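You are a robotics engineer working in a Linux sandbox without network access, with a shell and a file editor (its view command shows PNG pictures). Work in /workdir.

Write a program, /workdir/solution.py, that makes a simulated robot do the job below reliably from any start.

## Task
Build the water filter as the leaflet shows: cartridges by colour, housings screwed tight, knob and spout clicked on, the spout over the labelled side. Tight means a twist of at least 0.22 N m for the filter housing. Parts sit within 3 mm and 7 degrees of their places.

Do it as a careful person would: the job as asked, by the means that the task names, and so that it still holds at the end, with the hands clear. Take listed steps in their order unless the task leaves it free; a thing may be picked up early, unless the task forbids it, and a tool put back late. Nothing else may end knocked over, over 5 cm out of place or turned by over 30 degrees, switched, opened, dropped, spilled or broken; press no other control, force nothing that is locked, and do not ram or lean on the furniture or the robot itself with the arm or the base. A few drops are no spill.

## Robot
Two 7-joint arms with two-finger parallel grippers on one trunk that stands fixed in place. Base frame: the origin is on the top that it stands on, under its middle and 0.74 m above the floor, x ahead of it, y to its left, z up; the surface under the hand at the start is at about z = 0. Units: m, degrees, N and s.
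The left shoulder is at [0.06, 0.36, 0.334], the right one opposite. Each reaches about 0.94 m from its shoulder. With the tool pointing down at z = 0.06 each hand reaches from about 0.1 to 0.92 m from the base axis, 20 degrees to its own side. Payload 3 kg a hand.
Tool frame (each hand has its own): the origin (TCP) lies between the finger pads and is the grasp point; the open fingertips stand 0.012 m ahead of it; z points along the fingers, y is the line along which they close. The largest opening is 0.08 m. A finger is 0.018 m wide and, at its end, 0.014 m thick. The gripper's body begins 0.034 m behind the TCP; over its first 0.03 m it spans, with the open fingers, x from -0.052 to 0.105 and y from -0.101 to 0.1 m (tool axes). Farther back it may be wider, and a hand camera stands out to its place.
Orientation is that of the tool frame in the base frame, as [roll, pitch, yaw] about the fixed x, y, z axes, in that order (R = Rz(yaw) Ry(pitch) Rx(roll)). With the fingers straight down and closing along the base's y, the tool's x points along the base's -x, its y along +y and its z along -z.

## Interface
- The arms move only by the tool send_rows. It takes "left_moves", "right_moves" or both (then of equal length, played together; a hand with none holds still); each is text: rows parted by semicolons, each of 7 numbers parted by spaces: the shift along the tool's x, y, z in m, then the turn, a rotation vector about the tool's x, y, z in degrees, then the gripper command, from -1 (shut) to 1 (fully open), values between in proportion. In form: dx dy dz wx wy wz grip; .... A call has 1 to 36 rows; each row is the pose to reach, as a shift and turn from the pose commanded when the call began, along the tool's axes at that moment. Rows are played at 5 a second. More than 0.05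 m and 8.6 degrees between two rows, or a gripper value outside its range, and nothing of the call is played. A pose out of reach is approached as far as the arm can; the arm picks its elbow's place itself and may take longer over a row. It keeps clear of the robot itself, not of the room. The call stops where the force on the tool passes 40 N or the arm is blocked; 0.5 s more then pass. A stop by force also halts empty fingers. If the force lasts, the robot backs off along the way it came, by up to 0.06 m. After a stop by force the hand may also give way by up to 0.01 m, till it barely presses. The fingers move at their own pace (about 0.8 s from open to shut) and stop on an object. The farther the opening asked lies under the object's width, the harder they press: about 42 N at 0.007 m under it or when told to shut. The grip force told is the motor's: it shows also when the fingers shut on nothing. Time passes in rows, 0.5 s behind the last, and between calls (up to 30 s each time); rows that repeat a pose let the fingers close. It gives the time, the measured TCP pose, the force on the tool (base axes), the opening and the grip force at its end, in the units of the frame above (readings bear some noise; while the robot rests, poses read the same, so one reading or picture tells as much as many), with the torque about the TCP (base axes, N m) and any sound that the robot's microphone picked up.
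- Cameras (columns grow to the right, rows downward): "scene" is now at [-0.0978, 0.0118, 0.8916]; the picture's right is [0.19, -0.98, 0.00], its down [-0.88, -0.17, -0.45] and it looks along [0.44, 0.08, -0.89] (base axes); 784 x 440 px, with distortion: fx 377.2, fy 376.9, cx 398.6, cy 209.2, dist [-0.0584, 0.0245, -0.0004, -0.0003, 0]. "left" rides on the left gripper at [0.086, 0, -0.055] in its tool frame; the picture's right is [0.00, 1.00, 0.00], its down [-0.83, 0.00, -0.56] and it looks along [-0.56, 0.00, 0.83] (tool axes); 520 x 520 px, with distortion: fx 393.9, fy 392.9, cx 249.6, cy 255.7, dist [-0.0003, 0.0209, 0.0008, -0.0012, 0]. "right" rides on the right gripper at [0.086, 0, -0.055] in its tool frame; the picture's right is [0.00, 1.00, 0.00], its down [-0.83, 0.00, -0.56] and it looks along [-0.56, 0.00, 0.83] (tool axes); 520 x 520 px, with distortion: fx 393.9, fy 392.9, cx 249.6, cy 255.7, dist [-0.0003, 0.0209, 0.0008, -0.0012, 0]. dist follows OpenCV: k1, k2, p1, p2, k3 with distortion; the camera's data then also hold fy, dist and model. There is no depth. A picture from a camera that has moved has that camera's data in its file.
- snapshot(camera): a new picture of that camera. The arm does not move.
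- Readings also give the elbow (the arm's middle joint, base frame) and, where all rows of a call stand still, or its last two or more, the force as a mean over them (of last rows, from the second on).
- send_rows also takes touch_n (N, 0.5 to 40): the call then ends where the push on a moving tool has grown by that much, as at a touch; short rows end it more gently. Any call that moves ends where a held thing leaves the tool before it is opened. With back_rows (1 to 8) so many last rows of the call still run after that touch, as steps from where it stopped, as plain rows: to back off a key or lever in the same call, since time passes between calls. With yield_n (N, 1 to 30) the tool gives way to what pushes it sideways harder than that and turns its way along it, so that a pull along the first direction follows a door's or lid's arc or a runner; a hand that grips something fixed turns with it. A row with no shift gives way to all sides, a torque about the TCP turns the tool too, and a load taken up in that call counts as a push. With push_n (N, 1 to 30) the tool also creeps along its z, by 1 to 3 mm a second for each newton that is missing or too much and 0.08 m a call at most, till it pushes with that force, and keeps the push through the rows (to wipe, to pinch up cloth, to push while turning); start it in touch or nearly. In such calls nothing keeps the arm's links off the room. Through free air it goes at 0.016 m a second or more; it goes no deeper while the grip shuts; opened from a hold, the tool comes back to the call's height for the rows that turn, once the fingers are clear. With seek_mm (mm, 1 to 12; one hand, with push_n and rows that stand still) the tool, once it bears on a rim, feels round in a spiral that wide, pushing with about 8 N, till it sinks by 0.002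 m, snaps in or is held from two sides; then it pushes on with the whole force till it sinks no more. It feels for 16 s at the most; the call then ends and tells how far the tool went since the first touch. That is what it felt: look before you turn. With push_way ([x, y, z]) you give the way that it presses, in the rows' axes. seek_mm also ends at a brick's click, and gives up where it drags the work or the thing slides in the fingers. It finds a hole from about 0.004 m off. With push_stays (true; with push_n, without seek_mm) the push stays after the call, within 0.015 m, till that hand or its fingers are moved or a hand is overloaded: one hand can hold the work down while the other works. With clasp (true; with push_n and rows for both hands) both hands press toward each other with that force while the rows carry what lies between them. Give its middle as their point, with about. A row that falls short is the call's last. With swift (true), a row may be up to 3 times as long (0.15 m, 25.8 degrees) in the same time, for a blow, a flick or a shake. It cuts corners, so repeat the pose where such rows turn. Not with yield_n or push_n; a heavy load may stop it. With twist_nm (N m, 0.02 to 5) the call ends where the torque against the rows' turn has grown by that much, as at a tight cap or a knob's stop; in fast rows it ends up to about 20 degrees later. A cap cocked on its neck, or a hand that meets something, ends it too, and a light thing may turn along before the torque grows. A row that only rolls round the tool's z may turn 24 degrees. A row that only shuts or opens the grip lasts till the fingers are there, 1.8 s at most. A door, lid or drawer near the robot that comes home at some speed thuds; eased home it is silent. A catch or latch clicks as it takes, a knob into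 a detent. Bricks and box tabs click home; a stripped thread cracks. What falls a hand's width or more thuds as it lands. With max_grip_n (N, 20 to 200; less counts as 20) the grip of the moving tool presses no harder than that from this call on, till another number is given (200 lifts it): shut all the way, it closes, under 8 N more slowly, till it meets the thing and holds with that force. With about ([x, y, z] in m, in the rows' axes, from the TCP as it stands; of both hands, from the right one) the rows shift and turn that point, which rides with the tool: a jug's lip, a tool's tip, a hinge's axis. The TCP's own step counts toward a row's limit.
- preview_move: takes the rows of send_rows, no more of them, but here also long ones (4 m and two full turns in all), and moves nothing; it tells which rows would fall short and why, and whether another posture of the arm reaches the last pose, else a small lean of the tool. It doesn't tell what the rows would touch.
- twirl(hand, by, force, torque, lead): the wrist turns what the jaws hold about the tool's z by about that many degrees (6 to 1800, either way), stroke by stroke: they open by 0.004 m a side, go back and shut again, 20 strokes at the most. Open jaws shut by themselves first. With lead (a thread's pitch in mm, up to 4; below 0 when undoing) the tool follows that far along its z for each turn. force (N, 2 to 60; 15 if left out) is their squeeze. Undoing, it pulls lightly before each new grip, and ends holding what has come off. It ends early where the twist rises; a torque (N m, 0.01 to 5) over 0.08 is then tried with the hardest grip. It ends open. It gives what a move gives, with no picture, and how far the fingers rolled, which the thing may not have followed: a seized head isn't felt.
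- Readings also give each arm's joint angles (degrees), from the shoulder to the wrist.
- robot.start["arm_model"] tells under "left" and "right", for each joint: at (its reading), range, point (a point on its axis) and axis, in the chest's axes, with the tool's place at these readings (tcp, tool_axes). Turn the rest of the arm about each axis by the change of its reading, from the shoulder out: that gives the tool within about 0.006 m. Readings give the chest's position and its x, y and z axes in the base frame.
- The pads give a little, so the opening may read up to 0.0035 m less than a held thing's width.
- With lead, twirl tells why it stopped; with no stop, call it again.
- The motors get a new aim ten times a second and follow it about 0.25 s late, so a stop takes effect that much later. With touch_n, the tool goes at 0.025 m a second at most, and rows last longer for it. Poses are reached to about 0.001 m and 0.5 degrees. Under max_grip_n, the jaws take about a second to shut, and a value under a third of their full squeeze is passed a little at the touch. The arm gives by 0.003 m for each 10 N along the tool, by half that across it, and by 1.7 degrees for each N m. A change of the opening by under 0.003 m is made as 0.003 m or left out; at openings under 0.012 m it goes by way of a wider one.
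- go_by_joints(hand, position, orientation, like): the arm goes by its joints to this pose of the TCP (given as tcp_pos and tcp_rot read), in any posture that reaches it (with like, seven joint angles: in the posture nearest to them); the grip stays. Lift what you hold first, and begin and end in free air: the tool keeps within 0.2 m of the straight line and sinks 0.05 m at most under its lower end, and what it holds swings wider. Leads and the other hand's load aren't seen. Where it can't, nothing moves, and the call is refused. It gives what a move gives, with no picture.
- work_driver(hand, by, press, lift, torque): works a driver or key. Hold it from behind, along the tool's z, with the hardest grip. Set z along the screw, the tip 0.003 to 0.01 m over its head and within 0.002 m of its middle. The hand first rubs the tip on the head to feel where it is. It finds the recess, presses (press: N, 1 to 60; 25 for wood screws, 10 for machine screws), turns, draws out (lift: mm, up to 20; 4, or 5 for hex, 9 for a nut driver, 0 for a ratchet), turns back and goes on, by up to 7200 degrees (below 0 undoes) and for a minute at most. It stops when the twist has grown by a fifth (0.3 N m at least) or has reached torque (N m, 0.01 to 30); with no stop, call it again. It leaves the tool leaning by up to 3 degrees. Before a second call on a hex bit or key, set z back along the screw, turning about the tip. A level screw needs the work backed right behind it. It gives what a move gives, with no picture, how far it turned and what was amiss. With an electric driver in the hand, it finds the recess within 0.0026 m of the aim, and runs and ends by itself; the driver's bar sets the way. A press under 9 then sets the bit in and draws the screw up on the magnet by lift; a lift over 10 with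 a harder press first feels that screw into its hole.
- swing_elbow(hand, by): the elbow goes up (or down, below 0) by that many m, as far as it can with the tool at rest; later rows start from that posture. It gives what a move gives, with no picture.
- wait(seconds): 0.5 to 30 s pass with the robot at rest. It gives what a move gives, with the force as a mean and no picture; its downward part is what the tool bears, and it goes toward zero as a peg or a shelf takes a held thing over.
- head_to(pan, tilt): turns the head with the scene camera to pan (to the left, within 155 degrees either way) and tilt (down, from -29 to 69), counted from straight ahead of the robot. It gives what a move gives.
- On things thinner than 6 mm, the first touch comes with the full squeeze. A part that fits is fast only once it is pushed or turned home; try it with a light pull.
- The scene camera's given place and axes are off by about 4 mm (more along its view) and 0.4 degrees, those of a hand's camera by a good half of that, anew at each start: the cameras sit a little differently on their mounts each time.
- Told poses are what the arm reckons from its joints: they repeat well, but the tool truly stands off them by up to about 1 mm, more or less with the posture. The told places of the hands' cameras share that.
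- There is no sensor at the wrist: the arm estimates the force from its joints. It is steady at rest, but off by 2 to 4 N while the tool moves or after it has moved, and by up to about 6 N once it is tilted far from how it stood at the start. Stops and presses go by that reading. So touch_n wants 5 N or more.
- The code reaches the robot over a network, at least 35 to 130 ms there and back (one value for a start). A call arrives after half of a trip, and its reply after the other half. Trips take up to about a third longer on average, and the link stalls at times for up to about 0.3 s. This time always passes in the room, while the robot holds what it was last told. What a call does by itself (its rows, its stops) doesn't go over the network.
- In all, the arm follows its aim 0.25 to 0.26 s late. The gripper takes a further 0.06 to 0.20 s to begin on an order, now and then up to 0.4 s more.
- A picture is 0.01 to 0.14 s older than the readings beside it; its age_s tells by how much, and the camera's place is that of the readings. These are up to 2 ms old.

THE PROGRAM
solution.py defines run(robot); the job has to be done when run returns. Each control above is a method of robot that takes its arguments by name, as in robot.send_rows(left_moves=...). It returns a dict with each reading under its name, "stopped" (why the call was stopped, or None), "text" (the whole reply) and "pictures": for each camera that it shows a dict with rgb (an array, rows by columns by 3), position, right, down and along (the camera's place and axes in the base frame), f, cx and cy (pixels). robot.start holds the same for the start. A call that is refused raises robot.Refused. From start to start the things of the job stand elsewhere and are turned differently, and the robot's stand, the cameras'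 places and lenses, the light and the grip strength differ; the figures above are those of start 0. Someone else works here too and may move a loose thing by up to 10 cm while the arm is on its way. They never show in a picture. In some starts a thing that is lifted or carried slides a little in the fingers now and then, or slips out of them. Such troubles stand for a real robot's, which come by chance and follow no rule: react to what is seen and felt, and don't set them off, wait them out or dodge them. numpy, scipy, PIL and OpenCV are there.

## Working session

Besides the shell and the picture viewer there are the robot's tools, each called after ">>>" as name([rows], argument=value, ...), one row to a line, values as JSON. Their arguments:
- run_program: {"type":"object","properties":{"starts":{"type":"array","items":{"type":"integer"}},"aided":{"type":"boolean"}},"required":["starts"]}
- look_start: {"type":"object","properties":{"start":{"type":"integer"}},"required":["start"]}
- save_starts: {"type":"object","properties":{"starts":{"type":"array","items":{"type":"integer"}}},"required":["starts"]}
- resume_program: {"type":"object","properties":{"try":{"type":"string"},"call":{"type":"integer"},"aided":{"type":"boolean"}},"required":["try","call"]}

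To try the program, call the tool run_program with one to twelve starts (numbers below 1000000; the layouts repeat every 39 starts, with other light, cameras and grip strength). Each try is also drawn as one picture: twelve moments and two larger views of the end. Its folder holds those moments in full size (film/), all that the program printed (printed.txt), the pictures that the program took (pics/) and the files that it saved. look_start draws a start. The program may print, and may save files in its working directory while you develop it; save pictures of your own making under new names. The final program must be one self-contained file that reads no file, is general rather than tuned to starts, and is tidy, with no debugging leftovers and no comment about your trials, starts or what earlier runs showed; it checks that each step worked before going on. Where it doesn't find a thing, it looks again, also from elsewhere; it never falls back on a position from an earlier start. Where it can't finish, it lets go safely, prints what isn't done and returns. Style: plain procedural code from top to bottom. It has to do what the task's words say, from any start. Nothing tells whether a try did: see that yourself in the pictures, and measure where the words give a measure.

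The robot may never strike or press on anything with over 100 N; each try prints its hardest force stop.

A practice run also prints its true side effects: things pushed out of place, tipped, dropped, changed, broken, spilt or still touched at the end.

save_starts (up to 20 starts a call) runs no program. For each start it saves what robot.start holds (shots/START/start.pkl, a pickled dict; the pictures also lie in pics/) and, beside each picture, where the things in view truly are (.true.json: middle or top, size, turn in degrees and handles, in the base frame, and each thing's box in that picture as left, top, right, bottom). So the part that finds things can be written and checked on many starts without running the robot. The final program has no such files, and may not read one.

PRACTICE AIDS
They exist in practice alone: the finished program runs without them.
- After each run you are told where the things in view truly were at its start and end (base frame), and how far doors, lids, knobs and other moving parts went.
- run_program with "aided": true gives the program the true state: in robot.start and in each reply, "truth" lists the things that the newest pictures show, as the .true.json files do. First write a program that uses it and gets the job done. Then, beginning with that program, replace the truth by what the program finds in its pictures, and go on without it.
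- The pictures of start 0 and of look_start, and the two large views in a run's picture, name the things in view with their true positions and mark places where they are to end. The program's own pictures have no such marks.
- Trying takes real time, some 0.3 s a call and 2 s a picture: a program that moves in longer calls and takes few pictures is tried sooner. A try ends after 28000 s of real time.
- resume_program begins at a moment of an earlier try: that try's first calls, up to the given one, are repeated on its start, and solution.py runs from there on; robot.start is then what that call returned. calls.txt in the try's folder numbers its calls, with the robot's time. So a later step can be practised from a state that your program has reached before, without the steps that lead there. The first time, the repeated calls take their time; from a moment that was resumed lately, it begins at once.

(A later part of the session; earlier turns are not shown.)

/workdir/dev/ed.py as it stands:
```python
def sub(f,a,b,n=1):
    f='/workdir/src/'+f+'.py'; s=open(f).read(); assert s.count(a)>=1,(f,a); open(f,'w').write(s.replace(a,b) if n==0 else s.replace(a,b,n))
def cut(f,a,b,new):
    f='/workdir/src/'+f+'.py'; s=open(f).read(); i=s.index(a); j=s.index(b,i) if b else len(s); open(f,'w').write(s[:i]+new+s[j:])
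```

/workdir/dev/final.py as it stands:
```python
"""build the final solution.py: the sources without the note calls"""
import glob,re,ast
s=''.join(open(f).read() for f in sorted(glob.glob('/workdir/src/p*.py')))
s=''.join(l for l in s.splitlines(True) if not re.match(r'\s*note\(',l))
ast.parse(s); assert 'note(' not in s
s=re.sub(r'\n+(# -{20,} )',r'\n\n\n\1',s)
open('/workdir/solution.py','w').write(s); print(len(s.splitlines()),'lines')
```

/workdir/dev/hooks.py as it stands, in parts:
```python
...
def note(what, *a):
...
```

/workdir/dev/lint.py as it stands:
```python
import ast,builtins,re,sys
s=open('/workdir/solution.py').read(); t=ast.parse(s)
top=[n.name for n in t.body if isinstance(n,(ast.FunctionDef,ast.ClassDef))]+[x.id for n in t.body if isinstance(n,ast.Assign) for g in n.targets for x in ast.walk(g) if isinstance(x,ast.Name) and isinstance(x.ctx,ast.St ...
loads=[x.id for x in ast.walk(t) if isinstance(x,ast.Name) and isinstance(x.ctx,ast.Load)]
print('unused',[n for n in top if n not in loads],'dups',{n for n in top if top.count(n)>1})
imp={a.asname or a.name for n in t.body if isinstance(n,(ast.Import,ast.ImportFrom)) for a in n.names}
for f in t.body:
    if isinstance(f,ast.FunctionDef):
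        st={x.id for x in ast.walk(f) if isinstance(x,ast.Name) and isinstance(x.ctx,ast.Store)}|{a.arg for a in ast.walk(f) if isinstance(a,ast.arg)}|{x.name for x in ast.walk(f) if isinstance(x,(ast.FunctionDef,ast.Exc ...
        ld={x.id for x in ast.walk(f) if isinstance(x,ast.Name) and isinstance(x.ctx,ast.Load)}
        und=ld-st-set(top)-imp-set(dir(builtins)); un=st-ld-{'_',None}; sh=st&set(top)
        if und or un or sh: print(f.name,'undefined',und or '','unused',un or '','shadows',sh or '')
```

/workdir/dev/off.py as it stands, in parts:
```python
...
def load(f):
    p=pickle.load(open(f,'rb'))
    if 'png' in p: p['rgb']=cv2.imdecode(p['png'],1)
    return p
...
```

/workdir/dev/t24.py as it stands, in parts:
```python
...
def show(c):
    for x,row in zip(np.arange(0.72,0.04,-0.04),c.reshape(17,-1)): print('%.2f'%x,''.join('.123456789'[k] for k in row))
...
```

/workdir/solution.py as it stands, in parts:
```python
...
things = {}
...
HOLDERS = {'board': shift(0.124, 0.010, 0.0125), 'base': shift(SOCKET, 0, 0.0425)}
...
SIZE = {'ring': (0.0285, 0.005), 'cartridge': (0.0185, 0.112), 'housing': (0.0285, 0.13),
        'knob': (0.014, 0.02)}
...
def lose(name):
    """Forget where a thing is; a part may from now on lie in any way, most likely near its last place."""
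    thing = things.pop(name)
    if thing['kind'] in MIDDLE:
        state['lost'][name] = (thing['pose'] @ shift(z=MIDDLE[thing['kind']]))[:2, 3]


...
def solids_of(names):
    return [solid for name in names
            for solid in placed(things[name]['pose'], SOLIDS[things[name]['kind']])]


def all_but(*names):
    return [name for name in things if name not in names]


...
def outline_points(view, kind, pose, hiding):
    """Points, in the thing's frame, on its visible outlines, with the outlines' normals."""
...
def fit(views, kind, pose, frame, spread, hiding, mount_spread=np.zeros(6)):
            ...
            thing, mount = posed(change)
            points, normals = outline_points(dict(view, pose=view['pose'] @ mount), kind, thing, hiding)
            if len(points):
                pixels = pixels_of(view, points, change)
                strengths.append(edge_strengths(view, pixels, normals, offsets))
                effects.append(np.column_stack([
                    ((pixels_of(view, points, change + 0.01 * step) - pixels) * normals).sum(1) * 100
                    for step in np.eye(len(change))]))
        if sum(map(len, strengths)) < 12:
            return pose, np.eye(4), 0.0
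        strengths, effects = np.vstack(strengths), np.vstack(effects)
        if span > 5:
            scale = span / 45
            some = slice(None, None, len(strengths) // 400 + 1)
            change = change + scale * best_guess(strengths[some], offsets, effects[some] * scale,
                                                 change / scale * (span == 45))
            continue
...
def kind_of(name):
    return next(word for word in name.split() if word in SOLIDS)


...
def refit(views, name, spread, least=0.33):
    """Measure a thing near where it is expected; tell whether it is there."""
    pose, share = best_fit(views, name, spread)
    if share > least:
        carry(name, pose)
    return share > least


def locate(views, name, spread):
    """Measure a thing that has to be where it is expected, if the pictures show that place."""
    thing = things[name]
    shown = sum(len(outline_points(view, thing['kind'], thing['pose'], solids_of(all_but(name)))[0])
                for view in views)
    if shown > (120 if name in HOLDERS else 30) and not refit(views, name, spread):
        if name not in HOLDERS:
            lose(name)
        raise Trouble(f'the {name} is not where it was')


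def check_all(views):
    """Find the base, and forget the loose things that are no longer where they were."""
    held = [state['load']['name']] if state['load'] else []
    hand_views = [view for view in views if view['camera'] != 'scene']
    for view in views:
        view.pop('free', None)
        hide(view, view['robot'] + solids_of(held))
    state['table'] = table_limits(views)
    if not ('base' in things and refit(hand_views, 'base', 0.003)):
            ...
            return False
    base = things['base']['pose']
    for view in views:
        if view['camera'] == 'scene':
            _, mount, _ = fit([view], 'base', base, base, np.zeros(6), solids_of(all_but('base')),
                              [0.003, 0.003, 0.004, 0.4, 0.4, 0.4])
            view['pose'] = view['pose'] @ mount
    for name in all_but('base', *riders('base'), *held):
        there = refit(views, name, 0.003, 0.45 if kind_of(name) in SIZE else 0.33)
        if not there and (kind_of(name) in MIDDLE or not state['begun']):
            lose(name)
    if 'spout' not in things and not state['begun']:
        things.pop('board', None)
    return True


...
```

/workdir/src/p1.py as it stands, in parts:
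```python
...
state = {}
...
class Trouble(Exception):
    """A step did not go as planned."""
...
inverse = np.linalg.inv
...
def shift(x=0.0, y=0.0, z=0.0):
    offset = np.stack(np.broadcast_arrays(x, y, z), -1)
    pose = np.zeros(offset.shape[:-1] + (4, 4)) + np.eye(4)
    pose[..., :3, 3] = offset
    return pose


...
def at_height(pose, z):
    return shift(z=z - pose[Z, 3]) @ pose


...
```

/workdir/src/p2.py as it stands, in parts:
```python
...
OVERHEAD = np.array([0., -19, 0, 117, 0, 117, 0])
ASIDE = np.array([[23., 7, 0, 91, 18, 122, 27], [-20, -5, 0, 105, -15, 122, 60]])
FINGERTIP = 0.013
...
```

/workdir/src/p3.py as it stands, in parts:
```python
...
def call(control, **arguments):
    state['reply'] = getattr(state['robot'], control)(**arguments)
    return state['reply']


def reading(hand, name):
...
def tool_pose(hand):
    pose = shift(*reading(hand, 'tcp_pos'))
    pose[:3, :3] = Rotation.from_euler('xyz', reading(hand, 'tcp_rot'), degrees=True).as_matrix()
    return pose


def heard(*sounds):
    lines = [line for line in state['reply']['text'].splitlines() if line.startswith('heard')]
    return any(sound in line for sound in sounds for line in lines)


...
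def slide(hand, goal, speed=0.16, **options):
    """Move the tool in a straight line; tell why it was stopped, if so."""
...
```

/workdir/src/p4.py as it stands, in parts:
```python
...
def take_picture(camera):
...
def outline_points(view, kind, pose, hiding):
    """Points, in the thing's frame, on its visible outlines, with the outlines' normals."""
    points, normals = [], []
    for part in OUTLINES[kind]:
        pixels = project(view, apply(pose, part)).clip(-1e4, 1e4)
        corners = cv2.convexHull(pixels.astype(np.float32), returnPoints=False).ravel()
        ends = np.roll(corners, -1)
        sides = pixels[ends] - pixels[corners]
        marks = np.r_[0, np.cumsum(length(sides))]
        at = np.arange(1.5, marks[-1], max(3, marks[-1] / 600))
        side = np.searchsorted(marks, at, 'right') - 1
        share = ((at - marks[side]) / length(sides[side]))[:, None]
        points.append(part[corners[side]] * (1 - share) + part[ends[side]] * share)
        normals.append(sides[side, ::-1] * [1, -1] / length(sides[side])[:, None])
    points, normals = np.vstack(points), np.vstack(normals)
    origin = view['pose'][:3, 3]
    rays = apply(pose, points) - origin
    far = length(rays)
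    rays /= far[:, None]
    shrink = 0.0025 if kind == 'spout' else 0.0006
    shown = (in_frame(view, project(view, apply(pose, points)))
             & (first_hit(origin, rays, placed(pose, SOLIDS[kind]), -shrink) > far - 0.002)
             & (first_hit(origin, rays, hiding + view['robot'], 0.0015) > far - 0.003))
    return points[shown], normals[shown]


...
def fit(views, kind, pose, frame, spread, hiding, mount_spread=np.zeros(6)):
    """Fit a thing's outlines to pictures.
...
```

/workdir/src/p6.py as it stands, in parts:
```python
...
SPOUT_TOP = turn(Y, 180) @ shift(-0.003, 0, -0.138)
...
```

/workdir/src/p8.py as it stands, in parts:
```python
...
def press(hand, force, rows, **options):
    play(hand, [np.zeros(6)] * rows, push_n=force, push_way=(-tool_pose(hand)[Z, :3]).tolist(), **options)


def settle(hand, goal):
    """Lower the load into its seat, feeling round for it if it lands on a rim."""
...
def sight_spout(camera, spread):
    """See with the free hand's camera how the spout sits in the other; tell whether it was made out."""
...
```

```bash
cd /workdir; cat src/p8.py
```

```text
# ---------------------------------------------------------------------------------- handling

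THREAD, PITCH = 0.009, 0.003
WIDTHS = {'ring': (0.003, 0.008), 'cartridge': (0.032, 0.04), 'housing': (0.048, 0.06),
          'knob': (0.022, 0.03), 'spout': (0.006, 0.02)}


def go_to(site):
    hand = site['hand']
    travel(OTHER[hand], site['other'])
    travel(hand, site['above'])
    state['ceiling'][hand] = tool_pose(hand)[Z, 3]


def let_go():
    load, state['load'] = state['load'], None
    set_fingers(load['hand'], load['opening'])


def rise(hand):
    """Go straight up to where the hand came down from; a load that is caught is left behind."""
    load = state['load']
    if tool_pose(hand)[Z, 3] < state['ceiling'][hand] - 0.005:
        if slide(hand, at_height(tool_pose(hand), state['ceiling'][hand]), 0.1):
            if load and load['hand'] == hand:
                let_go()
                lose(load['name'])
            raise Trouble('the hand met something on its way up')
    state['ceiling'][hand] = 0


def come_down(hand, goal, height, tip=np.zeros(3)):
    """Go sideways till over the goal, then straight down to this height over it."""
    reach(hand, at_height(goal, tool_pose(hand)[Z, 3]), tip=tip)
    if tool_pose(hand)[Z, 3] > goal[Z, 3] + height + 0.003:
        reach(hand, shift(z=height) @ goal, 0.08, tip=tip)


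def approach(site):
    """Bring the fingers down to a thing, measuring it from above and from close by.

    Tells whether they got there; they do not if the thing lies otherwise than the site supposes.
    """
    hand, name = site['hand'], site['name']
    thing, shape, views = things[name], SKINS[kind_of(name)], []
    go_to(site)
    for spread in (0.005,) if in_holder(name) else (0.005, 0.002):
        views = views[:name in state['lost']] + [take_picture(hand)]
        if in_holder(name) and thing['on']:
            locate(views, thing['on'], 0.004)
        locate(views, name, spread)
        if length(apply(thing['pose'], shape) - apply(site['pose'], shape)).max() > 0.014 - 1.4 * spread:
            rise(hand)
            return False
        goal = thing['pose'] @ site['grip']
        come_down(hand, goal, 0.05)
    slide(hand, shift(z=0.003) @ goal, 0.025, touch_n=8)
    note('down', hand, goal, name)
    if tool_pose(hand)[Z, 3] > goal[Z, 3] + 0.006:
        lose(name)
        balk(hand, f'the fingers did not get down to the {name}')
    lower_to_touch(hand, goal, 8)
    return True


def shove(site):
    """Push a thing along with the shut fingers, and look where it went."""
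    hand, aside = site['hand'], site['aside']
    set_fingers(hand, 0, max_grip_n=20)
    if approach(site):
        slide(hand, shift(*aside) @ tool_pose(hand), 0.025, touch_n=10)
        note('peek', hand, site['name'])
        slide(hand, shift(*-0.004 * aside / length(aside)) @ tool_pose(hand), 0.025)
        lose(site['name'])
        recover()


def pick(site):
    """Take a thing and lift it."""
    hand, name = site['hand'], site['name']
    thing, kind = things[name], kind_of(name)
    set_fingers(hand, OPENING[kind])
    if not approach(site):
        return
    set_fingers(hand, 0, max_grip_n=20 if kind == 'ring' else 200)
    gap = reading(hand, 'finger_gap')
    note('grip', hand, name)
    if not WIDTHS[kind][0] < gap < WIDTHS[kind][1]:
        set_fingers(hand, OPENING[kind])
        lose(name)
        raise Trouble(f'the fingers missed the {name}')
    state['load'] = {'hand': hand, 'name': name, 'gap': gap, 'hold': site['hold'], 'tries': 0,
                     'opening': 0.012 if kind == 'ring' else OPENING[kind]}
    thing['on'] = None
    if in_holder(name):
        plug = thing['pose'] @ shift(z=0.01)
        upright = plug @ turn(Y, -SPOUT_LEAN - 0.5) @ inverse(plug) @ tool_pose(hand)
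        slide(hand, upright, 0.015)
        slide(hand, shift(z=0.03) @ upright, 0.03)
    elif site['aside'].any():
        slide(hand, shift(*site['aside'][:2], 0.006) @ tool_pose(hand), 0.04)
    rise(hand)


def measure_load(view):
    """See how the thing sits in the fingers; tell whether it was made out."""
    load = state['load']
    name, tool = load['name'], tool_pose(load['hand'])
    kind = kind_of(name)
    pose, pivot, hiding = tool @ load['hold'], tool @ shift(z=0.005), solids_of(all_but(name))
    if kind == 'spout' and not from_top(load['hold']):
        return True
    if kind == 'spout':
        fits = [fit([view], 'collar', pivot @ turn(Y, angle) @ inverse(pivot) @ pose, pivot,
                    [0, 0.0005, 0, 0.5, 0.7, 0], hiding) for angle in (0, *np.arange(-19, 20, 2))]
    else:
        fits = [fit([view], kind, pose, pivot, [0.002 * more, 0.0005, 0.002 * more,
                                                4 if kind == 'ring' else 0.5, 2 * more, 0.5], hiding)
                for more in (1, 3)]
    pose, _, share = max(fits, key=lambda found: found[2] + 0.08 * (found is fits[0]))
    note('hold', name, pose, share, fits)
    if share > 0.33:
        load['hold'], things[name]['pose'] = inverse(tool) @ pose, pose
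    return share > 0.33


def tool_goal(site, pose):
    """Where the tool has to go to give the load this pose, as it now sits in the fingers."""
    return pose @ site['grip'] @ site['hold'] @ inverse(state['load']['hold'])


def bring(site, place):
    """Carry the load over its place on the base, measuring both; gives the tool's goal."""
    hand, load = site['hand'], state['load']
    go_to(site)
    for spread in (0.005, 0.002):
        view = take_picture(hand)
        if not measure_load(view):
            raise Trouble(f'the {load["name"]} has turned in the fingers')
        locate([view], 'base', spread)
        goal = tool_goal(site, things['base']['pose'] @ place)
        come_down(hand, goal, 0.032, load['hold'][:3, 3])
    return goal


def press(hand, force, rows, **options):
    play(hand, [np.zeros(6)] * rows, push_n=force, push_way=(-tool_pose(hand)[Z, :3]).tolist(), **options)


def settle(hand, goal):
    """Lower the load into its seat, feeling round for it if it lands on a rim."""
    for width in (0, 3, 6):
        if width:
            press(hand, 8, 4, seek_mm=width)
            note('seek', hand, 0)
            goal = at_height(tool_pose(hand), goal[Z, 3])
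        if width or not slide(hand, shift(z=0.004) @ goal, 0.02, touch_n=7):
            slide(hand, shift(z=-0.008) @ goal, 0.01, touch_n=7)
        high = tool_pose(hand)[Z, 3] - goal[Z, 3]
        note('touch', hand, high)
        if high < 0.004:
            break
    if not -0.0065 < high < 0.004:
        raise Trouble(f'the {state["load"]["name"]} does not go into its seat')


def put_down(site):
    """Set the load down on the table, or the spout into a holder, to take it in another way."""
    hand, name, holder = site['hand'], site['name'], site.get('holder')
    go_to(site)
    measured = measure_load(take_picture(hand))
    goal = tool_goal(site, site['pose'])
    come_down(hand, goal, 0.015 if measured and not holder else 0.03, state['load']['hold'][:3, 3])
    if holder:
        settle(hand, goal)
    else:
        lower_to_touch(hand, shift(z=-0.006) @ goal, 5)
    note('peek', hand, name)
    let_go()
    things[name].update(pose=site['pose'] @ turn(Y, SPOUT_LEAN * bool(holder)),
                        on='board' if holder == 'board' else None)
    state['lost'].pop(name, None)
    rise(hand)
    note('peek', hand, name)
    if not measured or tilt_of(site['pose']) > 5:
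        lose(name)
        survey()


def sight_spout(camera, spread):
    """See with the free hand's camera how the spout sits in the other; tell whether it was made out."""
    load, tool = state['load'], tool_pose(OTHER[camera])
    pose, _, share = fit([take_picture(camera)], 'spout', tool @ load['hold'], tool, spread, [])
    note('hold', 'spout', pose, share, [(pose, 0, share)] * 2)
    if share > 0.3:
        load['hold'] = inverse(tool) @ pose
    return share > 0.3


def pass_over(site):
    """Let the other hand take the spout by its top."""
    giver, taker, load = site['hand'], OTHER[site['hand']], state['load']
    go_to(site)
    set_fingers(taker, WIDE)
    travel(taker, site['taking'])
    if not sight_spout(taker, [0.002, 0.0005, 0.001, 3, 4, 0.5]):
        raise Trouble('the spout has turned in the fingers')
    before, tool = tool_pose(taker), tool_pose(giver)
    goal = tool @ load['hold'] @ inverse(SPOUT_TOP)
    reach(taker, goal @ shift(z=-0.05))
    if not slide(taker, goal, 0.025, touch_n=8):
        set_fingers(taker, 0, max_grip_n=200)
    gap = reading(taker, 'finger_gap')
    note('grip', taker, 'spout')
    if not WIDTHS['spout'][0] < gap < WIDTHS['spout'][1]:
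        set_fingers(taker, WIDE)
        slide(taker, before, 0.05)
        raise Trouble('the other hand missed the spout')
    let_go()
    state['load'] = dict(load, hand=taker, gap=gap, hold=SPOUT_TOP, tries=0)
    check_load(taker)
    slide(giver, tool @ shift(z=-0.08), 0.05)
    sight_spout(giver, [0.003, 0.001, 0.003, 0, 3, 0])


def click(hand):
    """Push the load home till it snaps."""
    for force in (22, 27, 30, 30):
        press(hand, force, 6)
        note('push', hand, force / 1000)
        if heard('snap', 'click'):
            return
    slide(hand, shift(z=-0.002) @ tool_pose(hand), 0.005)
    note('push', hand, 0)
    if not heard('snap', 'click'):
        raise Trouble(f'the {state["load"]["name"]} does not click home')


def mark_fitted(name, place):
    things[name].update(pose=things['base']['pose'] @ place, on='base')
    state['lost'].pop(name, None)
    state['load'] = None


def fit_part(site, place):
    """Fit the load at its place on the base."""
    hand, name, load = site['hand'], site['name'], state['load']
    kind = kind_of(name)
    goal = bring(site, place)
    note('over', hand, name, place)
    if kind == 'ring':
        if lower_to_touch(hand, shift(z=0.018) @ goal) > 0.003:
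            balk(hand, f'the {name} does not get down to its neck')
    else:
        settle(hand, shift(z={'cartridge': 0, 'housing': THREAD}.get(kind, 0.002)) @ goal)
    if kind in ('knob', 'spout'):
        click(hand)
    mark_fitted(name, place)
    if kind in ('knob', 'spout'):
        press(hand, 2, 5)
    set_fingers(hand, load['opening'])
    rise(hand)
    note('fitted', hand, name, place)


def put_aside(place):
    """Put the load down, if that can be done upright and where it can be taken on to its place."""
    load = state['load']
    ways = [(place, True), (place, False)][::1 if load['tries'] < 5 else -1] + [(None, False)]
    site = first_site(resting_site(load['hand'], load['name'], load['hold'], *way) for way in ways)
    if site is NO_SITE:
        raise Trouble(f'there is no room to put the {load["name"]} down')
    (pass_over if 'taking' in site else put_down)(site)


def take(names, place):
    """Pick one of these things up: with the usual margins, with narrower ones, or after a shove."""
    for daring, plan, act in ((False, picking_site, pick), (True, picking_site, pick),
                              (True, shoving_site, shove)):
        state['daring'] = daring
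        site = plan(names, place)
        if site is not NO_SITE:
            return act(site)
    for name in names:
        lose(name)
    raise Trouble('no hand can take the part' if names else 'the part is not to be seen')


def install(names, place):
    """Get one of these things to a place on the base, by way of the table if need be; tell which."""
    for _ in range(14):
        load = state['load']
        if load:
            load['tries'] += 1
            site = NO_SITE
            if load['tries'] < 3:
                site = fitting_site(load['hand'], load['name'], place, load['hold'])
            if site is NO_SITE:
                load['tries'] = max(load['tries'], 3)
                put_aside(place)
            else:
                fit_part(site, place)
            continue
        known = [name for name in names if name in things]
        for name in known:
            there = length((things[name]['pose'] - things['base']['pose'] @ place)[:2, 3]) < 0.02
            if there and (things[name]['on'] == 'base' or kind_of(name) == 'ring'):
                mark_fitted(name, place)
                return name
        loose = [name for name in known if things[name]['on'] != 'base']
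        take(loose, place)
    raise Trouble('the part could not be brought to its place')


def high_side(view, name):
    """The direction in which a ring rides up on its neck, or None if it lies flat in its seat."""
    seat, hiding = things[name]['pose'], solids_of(all_but(name))
    flat = fit([view], 'ring', seat, seat, [0.001, 0.001, 0, 0, 0, 0], hiding)[2]
    fits = [fit([view], 'ring', shift(z=0.015) @ seat, seat, [0.004, 0.004, 0, 0, 0, 0], hiding)]
    for way, off in itertools.product(range(0, 360, 45), (0.001, 0.01)):
        low_side = seat @ turn(Z, way) @ shift(-0.026 - off)
        fits.append(fit([view], 'ring', low_side @ turn(Y, -17) @ shift(0.026), low_side,
                        [0.002, 0.001, 0, 2.5, 3, 0], hiding))
    pose, _, share = max(fits, key=lambda found: found[2])
    note('seat', name, pose, share, flat)
    if max(flat, share) < 0.5:
        lose(name)
        raise Trouble(f'the {name} is not on its neck')
    if flat < min(share, 0.8):
        wall = apply(inverse(seat) @ pose, circles((0.026, 0)))
        high = wall[np.argmin(length(wall[:, :2]) - 0.3 * wall[:, Z])]
        return np.degrees(np.arctan2(high[Y], high[X]))


def seat_ring(name):
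    """See that a ring lies flat round its neck; if not, centre it and press its high side down."""
    over = shift(z=FINGERTIP + 0.005) @ turn(X, 180)
    site = cheapest(best_site(hand, name, things[name]['pose'], over, on_base=True) for hand in HANDS)
    for _ in range(5):
        if site is NO_SITE:
            break
        go_to(site)
        view = take_picture(site['hand'])
        locate([view], 'base', 0.002)
        way = high_side(view, name)
        if way is None:
            return
        across = things[name]['pose'] @ turn(Z, way)
        site = cheapest(best_site(hand, name, across, over, turns=np.array([75, 90, 105, 255, 270, 285]),
                                  on_base=True) for hand in HANDS)
        if site is not NO_SITE:
            smooth_ring(site)
    raise Trouble(f'the {name} does not lie in its seat')


def smooth_ring(site):
    """Close the fingers round a ring, then run one of them down the neck on its high side."""
    hand, name = site['hand'], site['name']
    before = things[name]['pose']
    set_fingers(hand, 0.08)
    go_to(site)
    locate([take_picture(hand)], 'base', 0.002)
    across = things[name]['pose'] @ inverse(before) @ site['pose']
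    come_down(hand, across @ site['grip'], 0.03)
    lower_to_touch(hand, across @ shift(z=-0.0035) @ site['grip'])
    note('push', hand, 0)
    set_fingers(hand, 0.055, max_grip_n=20)
    note('push', hand, 0)
    set_fingers(hand, 0.062)
    for inward, height in ((0, 0.022), (0.01, 0.022), (0.009, 0.012), (0.006, 0.012)):
        slide(hand, across @ shift(-inward, 0, height) @ site['grip'], 0.03)
        note('push', hand, height)
    lower_to_touch(hand, across @ shift(-0.006) @ site['grip'], 10)
    note('push', hand, 0)
    rise(hand)


def twist(hand, axis, degrees, step, lead=0.0, **options):
    """Turn the tool about an upright axis, clockwise from above; tell how far it went."""
    start = tool_pose(hand)
    up, point = start[Z, :3], (inverse(start) @ axis)[:3, 3]
    angles = np.linspace(0, degrees, int(np.ceil(abs(degrees) / step)) + 1)[1:37]
    point = point - up * (point @ up)
    motions = [np.r_[-up * lead * angle / 360, -up * angle] for angle in angles]
    stopped = play(hand, motions, about=point.tolist(), **options)
    done = -as_motion(tool_pose(hand) @ inverse(start))[5]
    return (done + 40 * np.sign(degrees)) % (360 * np.sign(degrees)) - 40 * np.sign(degrees), stopped


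def screw(name):
    """Screw a housing down until it is tight."""
    site = screwing_site(name)
    if site['cost'] == np.inf:
        raise Trouble(f'no hand can turn the {name}')
    hand, housing = site['hand'], things[name]
    set_fingers(hand, OPENING['housing'])
    go_to(site)
    locate([take_picture(hand)], 'base', 0.004)
    housing.setdefault('turned', 0)
    step = 24 if site['hold'][Z, Z] < -0.99 else 8
    span = min(site['back'] + site['ahead'], 315, 36 * step)

    def grip_pose():
        return shift(z=max(THREAD - PITCH * housing['turned'] / 360, 0)) @ housing['pose'] @ site['grip']

    come_down(hand, grip_pose(), 0.03)
    if slide(hand, grip_pose(), 0.025, touch_n=8):
        balk(hand, f'the fingers did not get down to the {name}')
    back = min(site['back'], span)
    first = housing['pose'] @ turn(Z, back) @ site['grip']
    for _ in range(25):
        twist(hand, housing['pose'], -back, step)
        reach(hand, at_height(first, grip_pose()[Z, 3]), within=0.001)
        set_fingers(hand, 0, max_grip_n=25)
        if not WIDTHS['housing'][0] < reading(hand, 'finger_gap') < WIDTHS['housing'][1]:
            set_fingers(hand, OPENING['housing'])
            lose(name)
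            raise Trouble(f'the {name} is not on its neck')
        back, stopped = 0, None
        while back < span - 10 and not stopped:
            fast = 360 * THREAD / PITCH - 45 - housing['turned']
            done, stopped = twist(hand, housing['pose'], min(span - back, fast if fast > 10 else 72),
                                  step if fast > 10 else 2, PITCH, twist_nm=0.7 if fast > 10 else 0.4)
            back, housing['turned'] = back + done, housing['turned'] + done
            note('twist', hand, name, done, stopped)
        tight = stopped and housing['turned'] > 1000
        if tight:
            twist(hand, housing['pose'], 3, 1)
            note('twist', hand, name, 0, 'more')
        set_fingers(hand, OPENING['housing'])
        if tight:
            return rise(hand)
    raise Trouble(f'the {name} does not get tight')


def aim_spout():
    """See that the fitted spout points over the labelled side; swivel it there if it does not."""
    for _ in range(4):
        site = cheapest(best_site(hand, 'spout', things['spout']['pose'], SPOUT_TOP, on_base=True)
                        for hand in HANDS)
        if site is NO_SITE:
            break
        hand = site['hand']
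        set_fingers(hand, OPENING['spout'])
        go_to(site)
        view = take_picture(hand)
        locate([view], 'base', 0.002)
        seat = things['spout']['pose']
        pose, _, share = fit([view], 'spout', seat, seat, [0.0003, 0.0003, 0, 0, 0, 7],
                             solids_of(all_but('spout')))
        note('fit', 'spout', [(pose, 0, share)])
        if share < 0.25:
            balk(hand, 'the spout cannot be made out in its socket')
        off = as_motion(inverse(seat) @ pose)[5]
        if abs(off) < 4:
            return
        grip = seat @ turn(Z, off) @ site['grip']
        come_down(hand, grip, 0.05)
        if lower_to_touch(hand, grip, 8) > 0.006:
            balk(hand, 'the fingers did not get down to the spout')
        set_fingers(hand, 0, max_grip_n=200)
        twist(hand, seat, off, 2, twist_nm=0.5)
        press(hand, 22, 6)
        note('push', hand, 0)
        press(hand, 2, 5)
        set_fingers(hand, OPENING['spout'])
        rise(hand)
    raise Trouble('the spout does not point over the labelled side')


# ---------------------------------------------------------------------------------- the job

def recover():
    for hand in HANDS:
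        if state['grip'][hand] == -1 and not (state['load'] and state['load']['hand'] == hand):
            set_fingers(hand, min(reading(hand, 'finger_gap') + 0.014, 0.08))
        rise(hand)
    survey()


def persist(step, *arguments):
    """Try a step until it works, looking afresh after each trouble; tell whether it did."""
    for attempt in range(7):
        state['whim'], state['daring'] = 0.15 * min(attempt, 3), attempt > 2
        try:
            if attempt:
                recover()
            step(*arguments)
            return True
        except (Trouble, state['robot'].Refused) as trouble:
            print(f'Trouble: {trouble}')
    return False


def prepare():
    for hand in HANDS:
        if tool_pose(hand)[Z, 3] < 0.42:
            slide(hand, at_height(tool_pose(hand), 0.43))
    call('head_to', pan=0, tilt=63)
    survey()
    state['colours'] = read_labels([view for hand in HANDS for view in calibrate(hand)])
    note('colours', state['colours'])
    survey()
    state['begun'] = True


def do_ring(neck):
    seat_ring(install(['ring 1', 'ring 2', 'ring 3'], shift(NECKS[neck], 0, 0.037)))


def do_cartridge():
    """Fit one more cartridge, after a new look at the bare rings if something has fallen."""
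    necks = {f'{colour} cartridge': neck for neck, colour in enumerate(state['colours'])}
    places = {name: shift(NECKS[neck], 0, 0.037) for name, neck in necks.items()
              if name not in riders('base')}
    if state['shaken'] and (not state['load'] or state['load']['name'] not in places):
        for name in places:
            do_ring(necks[name])
        state['shaken'] = False
    if state['load']:
        install([state['load']['name']], places[state['load']['name']])
    elif places:
        within_reach = (name for name in places
                        if name in things and picking_site([name], places[name]) is not NO_SITE)
        name = next(within_reach, list(places)[0])
        install([name], places[name])


def do_housing(neck):
    screw(install(['housing 1', 'housing 2', 'housing 3'], shift(NECKS[neck], 0, 0.042)))


def do_spout():
    install(['spout'], shift(SOCKET, 0, 0.042) @ turn(Z, -90))
    aim_spout()


def withdraw():
    if state['load']:
        put_aside(None)
    for hand in sorted(HANDS, key=lambda hand: tool_pose(hand)[Z, 3]):
        travel(hand, PARKED)


STEPS = [('find the parts', prepare),
         *[(f'ring {neck + 1}', do_ring, neck) for neck in range(3)],
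         *[(f'cartridge {count + 1}', do_cartridge) for count in range(3)],
         *[(f'tight housing {neck + 1}', do_housing, neck) for neck in range(3)],
         ('knob', install, ['knob'], shift(STEM, 0, 0.045)),
         ('spout', do_spout)]


def run(robot):
    things.clear()
    state.update(
        robot=robot,
        reply=robot.start,                      # the latest readings
        grip=dict.fromkeys(HANDS, 1.0),         # each hand's gripper command
        ceiling=dict.fromkeys(HANDS, 0),        # the height from which each hand came down
        load=None,                              # what is held, by which hand and how
        balked=[],                              # the hands and tool poses at which moves failed
        lost={},                                # the last places of parts that fell or were moved
        wood={},                                # the table's colour in each camera
        mount={},                               # the correction of each hand camera's place
        table=(1, -1, 1),                       # the table's far, right and left edges
        begun=False,                            # whether the first look round is over
        shaken=False,                           # whether something fell since the rings were checked
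        whim=0,                                 # how far a repeated attempt strays from the best plan
        daring=False,                           # whether to plan with narrower margins
        random=np.random.default_rng(0))
    steps = list(STEPS)
    while steps and persist(*steps[0][1:]):
        steps.pop(0)
    persist(withdraw)
    print('Not done: ' + ', '.join(step[0] for step in steps) if steps else 'The filter is built.')
```

```bash
cd /workdir; cat dev/ed.py; cat dev/mk.sh; cat dev/x7.py; grep "SITE\|PRINT Tr\| grip \| hold \|touch \|seek \|survey\|>>" runs/040_start22/log.txt | cut -c1-220 | tail -50; cat dev/t24.py
```

```text
def sub(f,a,b,n=1):
    f='/workdir/src/'+f+'.py'; s=open(f).read(); assert s.count(a)>=1,(f,a); open(f,'w').write(s.replace(a,b) if n==0 else s.replace(a,b,n))
def cut(f,a,b,new):
    f='/workdir/src/'+f+'.py'; s=open(f).read(); i=s.index(a); j=s.index(b,i) if b else len(s); open(f,'w').write(s[:i]+new+s[j:])
cd /workdir; cat src/p*.py dev/hooks.py $1 > solution.py; python3 -m py_compile solution.py; python3 -m pyflakes solution.py 2>/dev/null | grep -v redefinition

# ---- probe: spout dropped at random
R4 = {}
def seed(): return R4.setdefault('R', np.random.default_rng(int(state['robot'].start['pictures']['scene']['f'] * 1e4)))
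def once(key):
    if key in R4: return False
    R4[key] = 1; return True
SP = shift(SOCKET, 0, 0.042) @ turn(Z, -90)
def t_spout():
    if once('spout'):
        while not state['load']: take(['spout'], SP)
        h = state['load']['hand']
        slide(h, shift(*seed().normal(0, 0.015, 2) - [0.02, 0], -0.1 * seed().random()) @ tool_pose(h)); let_go(); call('wait', seconds=1); lose('spout'); survey()
    do_spout()
STEPS[1:] = [('spout', t_spout)]
130 t309 seek left 0.0 z 0.1664 F [-1.6, 1.2, 8.1] M [0.2, -0.01, 0.0] gap 0.0095 41.4
131 t309    >> send_rows ["stopped in row 4 (left hand): the force on the tool changed by as much as was asked; the commanded pose now lies on the row's line, as far along as the tool got"]
131 t311 touch left 13.3 z 0.1663 F [-0.9, -0.6, 1.1] M [0.16, 0.0, 0.02] gap 0.0095 40.9
131 t311 PRINT Trouble: the spout does not go into its seat
137 t319 SITE left spout cost 0.34 lean 0    [ 0.4218 -0.1006  0.0125] [ 53.   5.  -1. 108.  -1.  66. -86.] 0.0 0.0
140 t330 hold spout 0.87 0.37 err[-0.7 0.6 -4.6] yaw -139.3/-49.0 tilt 2.8/2 change [ 0.2  0.1  0.  -0.4 -2.7 -0. ]
143 t336    >> send_rows ["stopped in row 7 (left hand): the force on the tool changed by as much as was asked; the commanded pose now lies on the row's line, as far along as the tool got"]
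143 t338 touch left 13.3 z 0.1663 F [0.3, -0.2, 1.1] M [0.07, -0.03, 0.15] gap 0.0095 41.0
144 t338    >> send_rows ['the left tool went since the first touch: [-0.0033, 0.0003, -0.001]']
144 t355 seek left 0.0 z 0.1653 F [0.0, -1.5, 7.1] M [-0.05, -0.29, -0.14] gap 0.0095 40.7
145 t355    >> send_rows ["stopped in row 4 (left hand): the force on the tool changed by as much as was asked; the commanded pose now lies on the row's line, as far along as the tool got"]
145 t356 touch left 12.4 z 0.1654 F [-0.1, -1.4, 1.5] M [-0.03, -0.05, 0.07] gap 0.0095 41.1
146 t356    >> send_rows ['the left tool went since the first touch: [0.006, 0.0003, -0.0011]']
146 t373 seek left 0.0 z 0.1640 F [-1.5, 2.9, 8.4] M [0.2, -0.07, -0.06] gap 0.0095 41.0
147 t373    >> send_rows ["stopped in row 4 (left hand): the force on the tool changed by as much as was asked; the commanded pose now lies on the row's line, as far along as the tool got"]
147 t374 touch left 11.2 z 0.1642 F [-0.9, 0.1, 1.5] M [-0.09, -0.23, -0.08] gap 0.0095 41.3
147 t374 PRINT Trouble: the spout does not go into its seat
153 t382 SITE left spout cost 0.59 lean 3    [0.62 0.46 0.  ] [ -7.   5.  -3. 107.  -1.  71. -10.] 0.0 0.0
156 t389 hold spout 0.69 0.21 err[-0.8 -0.8 -6.8] yaw 0.0/91.0 tilt 0.6/1 change [ 0.   0.2  0.  -0.5 -0.4 -0. ]
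164 t402 SITE left spout cost 1.86 lean 0 h0   [0.62 0.46 0.  ] [-10.   3.   0. 111.  -0.  65. -10.] 0.0 0.0
166 t403 PRINT Trouble: the spout is not where it was
181 t426 survey [] [('spout', [0.558, 0.453, 0.01], 92)]
182 t453 SITE left spout cost 0.98 lean 120 h42 aside[-24.7 24.7 0.0]  [0.5582 0.453  0.0104] [ -1.  -0.  -8. 141.  45.  22. 105.] 0.0 0.0
192 t470 grip left spout z 0.0181 F [0.6, 1.4, 1.9] M [-0.16, 0.12, -0.05] gap 0.0165 41.1
194 t475 SITE pass left cost 0.69 [ 35. -36.  -3. 164.  97.  54.  54.] [ 29. -47.   1. 148.  45.  62.  14.]
199 t483 hold spout 0.49 0.49 err[-2.6 -0.6 -0.4] yaw -2.2/91.0 tilt 44.0/45 change [ 0.4  0.2 -0.1 -2.4  1.   0.5]
202 t488 grip right spout z 0.4359 F [-0.3, -0.7, 0.9] M [-0.02, -0.18, -0.31] gap 0.0092 41.1
205 t492 hold spout 0.58 0.58 err[-0.3 -1.7 0.4] yaw -1.9/91.0 tilt 43.8/44 change [-2.5  1.2 -0.4 -0.   0.5 -0. ]
205 t492 SITE right spout cost 0.48 lean 0    [0.2536 0.1801 0.042 ] [ 76.   3.  -6. 111.  -0.  65.  75.] 0.0 0.0
208 t497 hold spout 0.58 0.36 err[-1.2 -0.5 0.1] yaw -4.5/88.0 tilt 1.4/1 change [-0.1 -0.2  0.   0.5  1.4 -0. ]
211 t502 hold spout 0.55 0.24 err[-1.5 -0.9 0.8] yaw -4.6/88.0 tilt 0.7/1 change [-0.  -0.1  0.   0.1  0.5  0. ]
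214 t504    >> send_rows ["stopped in row 7 (right hand): the force on the tool changed by as much as was asked; the commanded pose now lies on the row's line, as far along as the tool got"]
214 t506 touch right 14.6 z 0.1962 F [-0.5, -0.6, 0.7] M [0.03, 0.14, -0.18] gap 0.0092 40.9
215 t506    >> send_rows ['the right tool went since the first touch: [-0.0002, 0.0026, -0.001]']
215 t523 seek right 0.0 z 0.1953 F [-1.6, -1.9, 9.0] M [-0.05, 0.17, -0.2] gap 0.0092 40.7
216 t523    >> send_rows ["stopped in row 4 (right hand): the force on the tool changed by as much as was asked; the commanded pose now lies on the row's line, as far along as the tool got"]
216 t525 touch right 12.9 z 0.1945 F [-0.2, -1.5, -0.4] M [0.03, 0.12, -0.19] gap 0.0092 41.0
217 t525    >> send_rows ['the right tool went since the first touch: [0.0042, -0.0045, -0.0012]']
217 t543 seek right 0.0 z 0.1780 F [0.5, 2.0, 5.8] M [0.33, 0.18, -0.19] gap 0.0092 41.1
218 t543    >> send_rows ['heard: snap', "stopped in row 3 (right hand): the force on the tool changed by as much as was asked; the commanded pose now lies on the row's line, as far along as the tool got"]
218 t544 touch right -4.0 z 0.1776 F [-2.0, 6.3, -0.5] M [0.27, -0.13, -0.26] gap 0.0092 41.0
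223 t553 PRINT Trouble: the spout does not click home
224 t553    >> send_rows ['heard: pop']
229 t561 SITE right spout cost 0.75 lean -2   daring [0.2585 0.1788 0.042 ] [ 73.   3.  -2. 112.  -2.  64.  77.] 0.0 0.0
232 t570 hold spout 0.71 0.36 err[-0.4 2.0 -1.8] yaw -6.0/81.0 tilt 0.9/1 change [-0.  -0.6  0.   1.   0.3  0. ]
235 t575 hold spout 0.73 0.22 err[0.3 1.7 -1.8] yaw -5.2/82.0 tilt 0.1/1 change [ 0.  -0.1  0.   0.1 -0.1  0. ]
239 t579    >> send_rows ["stopped in row 6 (right hand): the force on the tool changed by as much as was asked; the commanded pose now lies on the row's line, as far along as the tool got"]
239 t581 touch right -3.8 z 0.1778 F [-0.1, -1.1, -0.2] M [-0.1, 0.05, -0.11] gap 0.0092 41.1
240 t581    >> send_rows ['heard: snap']
245 t590 SITE right spout cost 0.83 lean 0 h0  daring [0.2596 0.1777 0.042 ] [ 72.   4.  -3. 111.   0.  66.  75.] 0.0 0.0
import sys,time; sys.path.insert(0,'/workdir/dev')
from off import *
m=build(); v=replay(m,C('040_start16',53)); print(m.state['table'])
cam=m.inverse(m.tool_pose('left'))@v['pose']
P=m.grid(np.arange(0.72,0.04,-0.04),np.arange(0.64,-0.65,-0.04),0.01)
def seen(h,q,gap):
    T=m.tool_at(h,np.array(q,float)); w=dict(v,pose=T@cam); o=w['pose'][:3,3]; r=P-o; far=m.length(r)
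    return m.in_frame(w,m.project(w,P))&(m.first_hit(o,r/far[:,None],m.placed(T,m.fingers(gap)),0.002)>far)
def show(c):
    for x,row in zip(np.arange(0.72,0.04,-0.04),c.reshape(17,-1)): print('%.2f'%x,''.join('.123456789'[k] for k in row))
if __name__=='__main__':
    for name,Q in (('over',[m.OVERHEAD]),('a0',[m.ASIDE[0]]),('a1',[m.ASIDE[1]]),('all',[m.OVERHEAD,*m.ASIDE])):
        print(name,[m.tool_at('left',q)[:3,3] for q in Q]); show(sum((seen(h,q,.028)&seen(h,q,0.08)).astype(int) for h in (m.HANDS if name=='all' else ['left']) for q in Q))
```

```bash
cd /workdir; cp -r src src_bak7; grep -n "heard\|sight_spout\|settle" dev/hooks.py; cat > /tmp/e1.py <<'EOF'
import sys; sys.path.insert(0,'/workdir/dev')
from ed import *
# 1. hand-over: one sighting
cut('p8','def sight_spout','def pass_over','')
sub('p8','''    if not sight_spout(taker, [0.002, 0.0005, 0.001, 3, 4, 0.5]):
        raise Trouble('the spout has turned in the fingers')
    before, tool = tool_pose(taker), tool_pose(giver)
    goal = tool @ load['hold'] @ inverse(SPOUT_TOP)
''','''    before, tool = tool_pose(taker), tool_pose(giver)
    pose, _, share = fit([take_picture(taker)], 'spout', tool @ load['hold'], tool,
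                         [0.002, 0.0005, 0.001, 3, 4, 0.5], [])
    note('hold', 'spout', pose, share, [(pose, 0, share)] * 2)
    if share < 0.3:
        raise Trouble('the spout has turned in the fingers')
    goal = pose @ inverse(SPOUT_TOP)
''')
sub('p8','''    sight_spout(giver, [0.003, 0.001, 0.003, 0, 3, 0])
''','')
# 2. hops for the spout
cut('p8','def settle','def put_down','''def settle(hand, goal):
    """Lower the load into its seat.

    If it lands on a rim it feels round for the seat. The spout would turn in the fingers if it were
    dragged, so it hops to places beside the first one instead.
    """
    name, aim = state['load']['name'], goal
    for attempt in range(len(HOPS) + 1 if name == 'spout' else 3):
        if attempt and name == 'spout':
            aim = goal @ shift(*HOPS[attempt - 1])
            slide(hand, shift(z=0.004) @ tool_pose(hand), 0.02)
            slide(hand, at_height(aim, tool_pose(hand)[Z, 3]), 0.02)
        elif attempt:
            press(hand, 8, 4, seek_mm=3 * attempt)
            note('seek', hand, 0)
            aim = at_height(tool_pose(hand), goal[Z, 3])
        if (attempt and name != 'spout') or not slide(hand, shift(z=0.004) @ aim, 0.02, touch_n=7):
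            slide(hand, shift(z=-0.008) @ aim, 0.01, touch_n=7)
        high = tool_pose(hand)[Z, 3] - goal[Z, 3]
        note('touch', hand, high)
        if high < 0.004:
            break
    if not -0.0065 < high < 0.004:
        raise Trouble(f'the {name} does not go into its seat')


''')
sub('p8','''WIDTHS = {''','''HOPS = [(0.0025, 0), (-0.0025, 0), (0.005, 0), (-0.005, 0), (0, 0.002), (0, -0.002)]
WIDTHS = {''')
# sounds are kept from the moment a part is over its place
sub('p3','''    state['reply'] = getattr(state['robot'], control)(**arguments)
    return state['reply']
''','''    state['reply'] = getattr(state['robot'], control)(**arguments)
    state['sounds'] += [line for line in state['reply']['text'].splitlines() if line.startswith('heard')]
    return state['reply']
''')
sub('p3','''    lines = [line for line in state['reply']['text'].splitlines() if line.startswith('heard')]
    return any(sound in line for sound in sounds for line in lines)
''','''    return any(sound in line for sound in sounds for line in state['sounds'])
''')
sub('p8','''    note('over', hand, name, place)
''','''    note('over', hand, name, place)
    state['sounds'].clear()
''')
sub('p8','''        grip=dict''','''        sounds=[],                              # what was heard since a part came over its place
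        grip=dict''')
# 3. survey
sub('p4',"at = np.arange(1.5, marks[-1], max(3, marks[-1] / 600))","at = np.arange(0.5, marks[-1], np.clip(3, marks[-1] / 600, max(marks[-1] / 24, 1)))")
sub('p2',"[-20, -5, 0, 105, -15, 122, 60]","[-17, -33, -3, 124, 0, 90, -106]")
EOF
python3 /tmp/e1.py; sed -n 1,200p dev/hooks.py
```

```text
# ================= dev hooks
import pickle, copy, traceback
np.set_printoptions(precision=4, suppress=True, linewidth=220)
LOG = []; DEV = {'calls': 0, 'truth': [], 'pic': 0}
KEY = {'leaflet': 'leaflet', 'base': 'filter base', 'board': 'board', 'ring': 'sealing ring', 'housing': 'housing', 'knob': 'knob', 'spout': 'spout', 'beige cartridge': 'sediment', 'black cartridge': 'carbon', 'blue cartridge': 'mineral'}
def log(*a):
    open('log.txt', 'a').write('%d t%.0f ' % (DEV['calls'], state['reply']['time']) + ' '.join(str(x) for x in a) + '\n')
def mm(v): return '[' + ' '.join('%.1f' % (1000 * x) for x in v) + ']'
def true_of(name, pose):
    kind = kind_of(name); c = (pose @ shift(z=SIZE.get(kind, (0, 0))[1] / 2))[:3, 3]
    if kind == 'spout': c = (pose @ shift(0.033, 0, 0.0825))[:3, 3]
    t = min([t for t in DEV['truth'] if KEY.get(name, KEY.get(kind)) in t['name']], key=lambda t: np.linalg.norm(c - t['centre']), default=None)
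    return c, t
def err(name, pose):
    c, t = true_of(name, pose)
    if t is None: return '?'
    yaw = np.degrees(np.arctan2(pose[1, 0], pose[0, 0])) if tilt_of(pose) < 45 else np.degrees(np.arctan2(pose[1, 2], pose[0, 2]))
    return 'err' + mm(c - t['centre']) + ' yaw %.1f/%s tilt %.1f/%s' % (yaw, t['yaw'], tilt_of(pose), t['tilt'])
class Spy:
    def __init__(s, robot): s.r = robot; s.start = robot.start; s.Refused = robot.Refused
    def __getattr__(s, control):
        def go(**a):
            DEV['calls'] += 1
            r = getattr(s.r, control)(**a)
            if control == 'snapshot':
                DEV['truth'] = r.get('truth') or []
                p = dict(r['pictures'][a['camera']]); p['png'] = cv2.imencode('.png', p.pop('rgb'))[1]
                pickle.dump(dict(p, truth=r.get('truth'), reply={k: v for k, v in state['reply'].items() if k not in ('pictures', 'truth')}, cam=a['camera'], things=things,
                                 state={k: v for k, v in state.items() if k not in ('robot', 'reply')}), open('c%04d.pkl' % DEV['calls'], 'wb'))
            else:
                extra = [l[:200] for l in r['text'].split('\n') if l and not l.startswith(('time', 'left_', 'right_', 'chest', 'head pan', 'left joint', 'right joint', 'stops so'))]
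                if extra: log('   >>', control, extra)
            return r
        return go
def feel(h):
    r = state['reply']; return 'z %.4f F %s M %s gap %s %s' % (r[h + '_tcp_pos'][2], r[h + '_ft_force'], r[h + '_moment'], r[h + '_finger_gap'], r[h + '_grip_force'])
def note(what, *a):
    if what == 'find': log(what, a[0], '%.2f' % a[1])
    elif what == 'fit': log(what, a[0], *['| %.2f %s' % (f[2], err(a[0], f[0])) for f in a[1]])
    elif what == 'hold': log(what, a[0], '%.2f %.2f' % (a[3][0][2], a[3][1][2]), err(a[0], a[1]), 'change', (as_motion(inverse(tool_pose(state['load']['hand'])) @ a[1] @ inverse(state['load']['hold'])) * [1e3, 1e3, 1e3, 1, 1, 1]).round(1))
    elif what == 'seat': log(what, a[0], 'tilted %.2f flat %.2f' % (a[2], a[3]), err(a[0], a[1]))
    elif what == 'peek':
        if 'truth' in state['robot'].start:
            state['robot'].snapshot(camera=a[0]); t = true_of(a[1], things[a[1]]['pose'])[1]; log(what, t and (t['centre'], t['tilt']), tool_pose(a[0])[:3, 3], feel(a[0]), joints(a[0]).round())
    elif what == 'down': log(what, mm(tool_pose(a[0])[:3, 3] - a[1][:3, 3]), feel(a[0]))
    elif what == 'survey': log(what, a[0], [(n, things[n]['pose'][:3, 3].round(3).tolist(), round(tilt_of(things[n]['pose']))) for n in state['lost'] if n in things])
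    elif what in ('grip', 'touch', 'seek', 'push'): log(what, a[0], a[1] if isinstance(a[1], str) else '%.1f' % (1000 * a[1]), feel(a[0]))
    elif what == 'twist': log(what, '%.0f' % a[2], 'sum %.0f' % things[a[1]]['turned'], str(a[3])[:12], feel(a[0]), joints(a[0]).round())
    elif what in ('over', 'fitted'):
        if 'truth' in state['robot'].start:
            state['robot'].snapshot(camera=a[0]); c, t = true_of(a[1], things[a[1]]['pose']); b = true_of('base', things['base']['pose'])[1]
            if t and b:
                B = shift(*b['centre'][:2]) @ things['base']['pose'] @ inverse(things['base']['pose']) @ turn(Z, np.degrees(np.arctan2(things['base']['pose'][1, 0], things['base']['pose'][0, 0])))
                log(what, a[1], 'true offset', mm(np.array(t['centre']) - true_of(a[1], B @ a[2])[0]), 'tilt', t['tilt'], 'yaw', t['yaw'])
    else: log(what, *a)
_go_to = go_to
def go_to(site):
    if 'taking' in site: log('SITE pass', site['hand'], 'cost %.2f' % site['cost'], site['above'].round(), site['taking'].round()); return _go_to(site)
    log('SITE', site['hand'], site['name'], 'cost %.2f' % site['cost'], ('lean %d' % np.degrees(np.arctan2(site['hold'][0, 2], -site['hold'][2, 2])) if site['hold'] is not None else 'SHOVE'), ('h%d' % [h is site['hold'] for h in HOLDS['spout']].index(True) if site['name'] == 'spout' and any(h is site['hold'] for h in HOLDS['spout']) else ''), 'aside' + mm(site['aside']) if site['aside'].any() else '', 'daring' * state['daring'], site['pose'][:3, 3], site['above'].round(), site['back'], site['ahead']); _go_to(site)
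_print = print
def print(*a): log('PRINT', *a); _print(*a)
_run = run
def run(robot):
    try: _run(Spy(robot))
    except Exception: print(traceback.format_exc()[-300:])
    _print('calls', DEV['calls'], 'time', state['reply']['time'], 'cpu', round(time.process_time()))
```

```bash
cd /workdir; cat > /tmp/e2.py <<'EOF'
import sys; sys.path.insert(0,'/workdir/dev')
from ed import *
sub('p4',"at = np.arange(0.5, marks[-1], np.clip(3, marks[-1] / 600, max(marks[-1] / 24, 1)))","at = np.arange(1.5, marks[-1], max(3, marks[-1] / 600))")
sub('p4',"if sum(map(len, strengths)) < 12:","if sum(map(len, strengths)) < 8:")
cut('p7','def locate','def check_all','''def outline_shown(views, name):
    """How many points of a thing's outline the pictures can show."""
    thing, hiding = things[name], solids_of(all_but(name))
    return sum(len(outline_points(view, thing['kind'], thing['pose'], hiding)[0]) for view in views)


def locate(views, name, spread):
    """Measure a thing that has to be where it is expected, if the pictures show that place."""
    if outline_shown(views, name) > (120 if name in HOLDERS else 30) and not refit(views, name, spread):
        if name not in HOLDERS:
            lose(name)
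        raise Trouble(f'the {name} is not where it was')


''')
sub('p7','''        there = refit(views, name, 0.003, 0.45 if kind_of(name) in SIZE else 0.33)
        if not there and''','''        hidden = outline_shown(views, name) < 16
        there = hidden or refit(views, name, 0.003, 0.45 if kind_of(name) in SIZE else 0.33)
        if not there and''')
EOF
python3 /tmp/e2.py; OMP_NUM_THREADS=1 python3 dev/t24.py | tail -40; python3 dev/final.py; python3 dev/lint.py; awk 'length>110' solution.py; wc -l solution.py
```

```text
0.20 ....111111111111111111...........
0.16 ....1111111111111111111..........
0.12 ....1111111111111111111..........
0.08 ...11111111111111111111..........
a1 [array([0.4042, 0.4873, 0.5109])]
0.72 ....11111111111111...............
0.68 ...111111111111111...............
0.64 ...111111111111111............111
0.60 ...111111111111111.......11111111
0.56 ...111111111111111111111111111111
0.52 ...111111111111111111111111111111
0.48 ...111111111111111111111111111111
0.44 ...111111111111111111111111111111
0.40 ...111111111111111111111111111111
0.36 ...11111111111111111.........1111
0.32 ...111111111111111...............
0.28 ...111111111111111...............
0.24 ...1111111111111111..............
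0.20 ...1111111111111111..............
0.16 ...111111111111111111............
0.12 ...1111111111111111..............
0.08 .....11111111111111..............
all [array([0.3802, 0.36  , 0.4679]), array([0.4456, 0.1217, 0.4615]), array([0.4042, 0.4873, 0.5109])]
0.72 ....1111111112222211111111111....
0.68 ...112222111111222111112222111...
0.64 ...112222112222223222112222111111
0.60 ...112222112222222222112233222111
0.56 111211222112222222333222333222111
0.52 111222333222222222333222333222111
0.48 111223333223334232333323333222111
0.44 222344444445555555555544444433222
0.40 222344444445555555555544444433222
0.36 222344444445555555554433333323222
0.32 222344444455555555444433333322111
0.28 221233333344444555444433333332111
0.24 111233333344445555544433333332111
0.20 111233333344445555544433333332111
0.16 111233333344445555555443333332111
0.12 111233333344455555544443333332111
0.08 111223333345555555544443333331111
2123 lines
unused ['run'] dups set()
2123 solution.py
```

```bash
cd /workdir; cp solution.py dev/final_v2.py; sh dev/mk.sh
```

```text
(no output)
```

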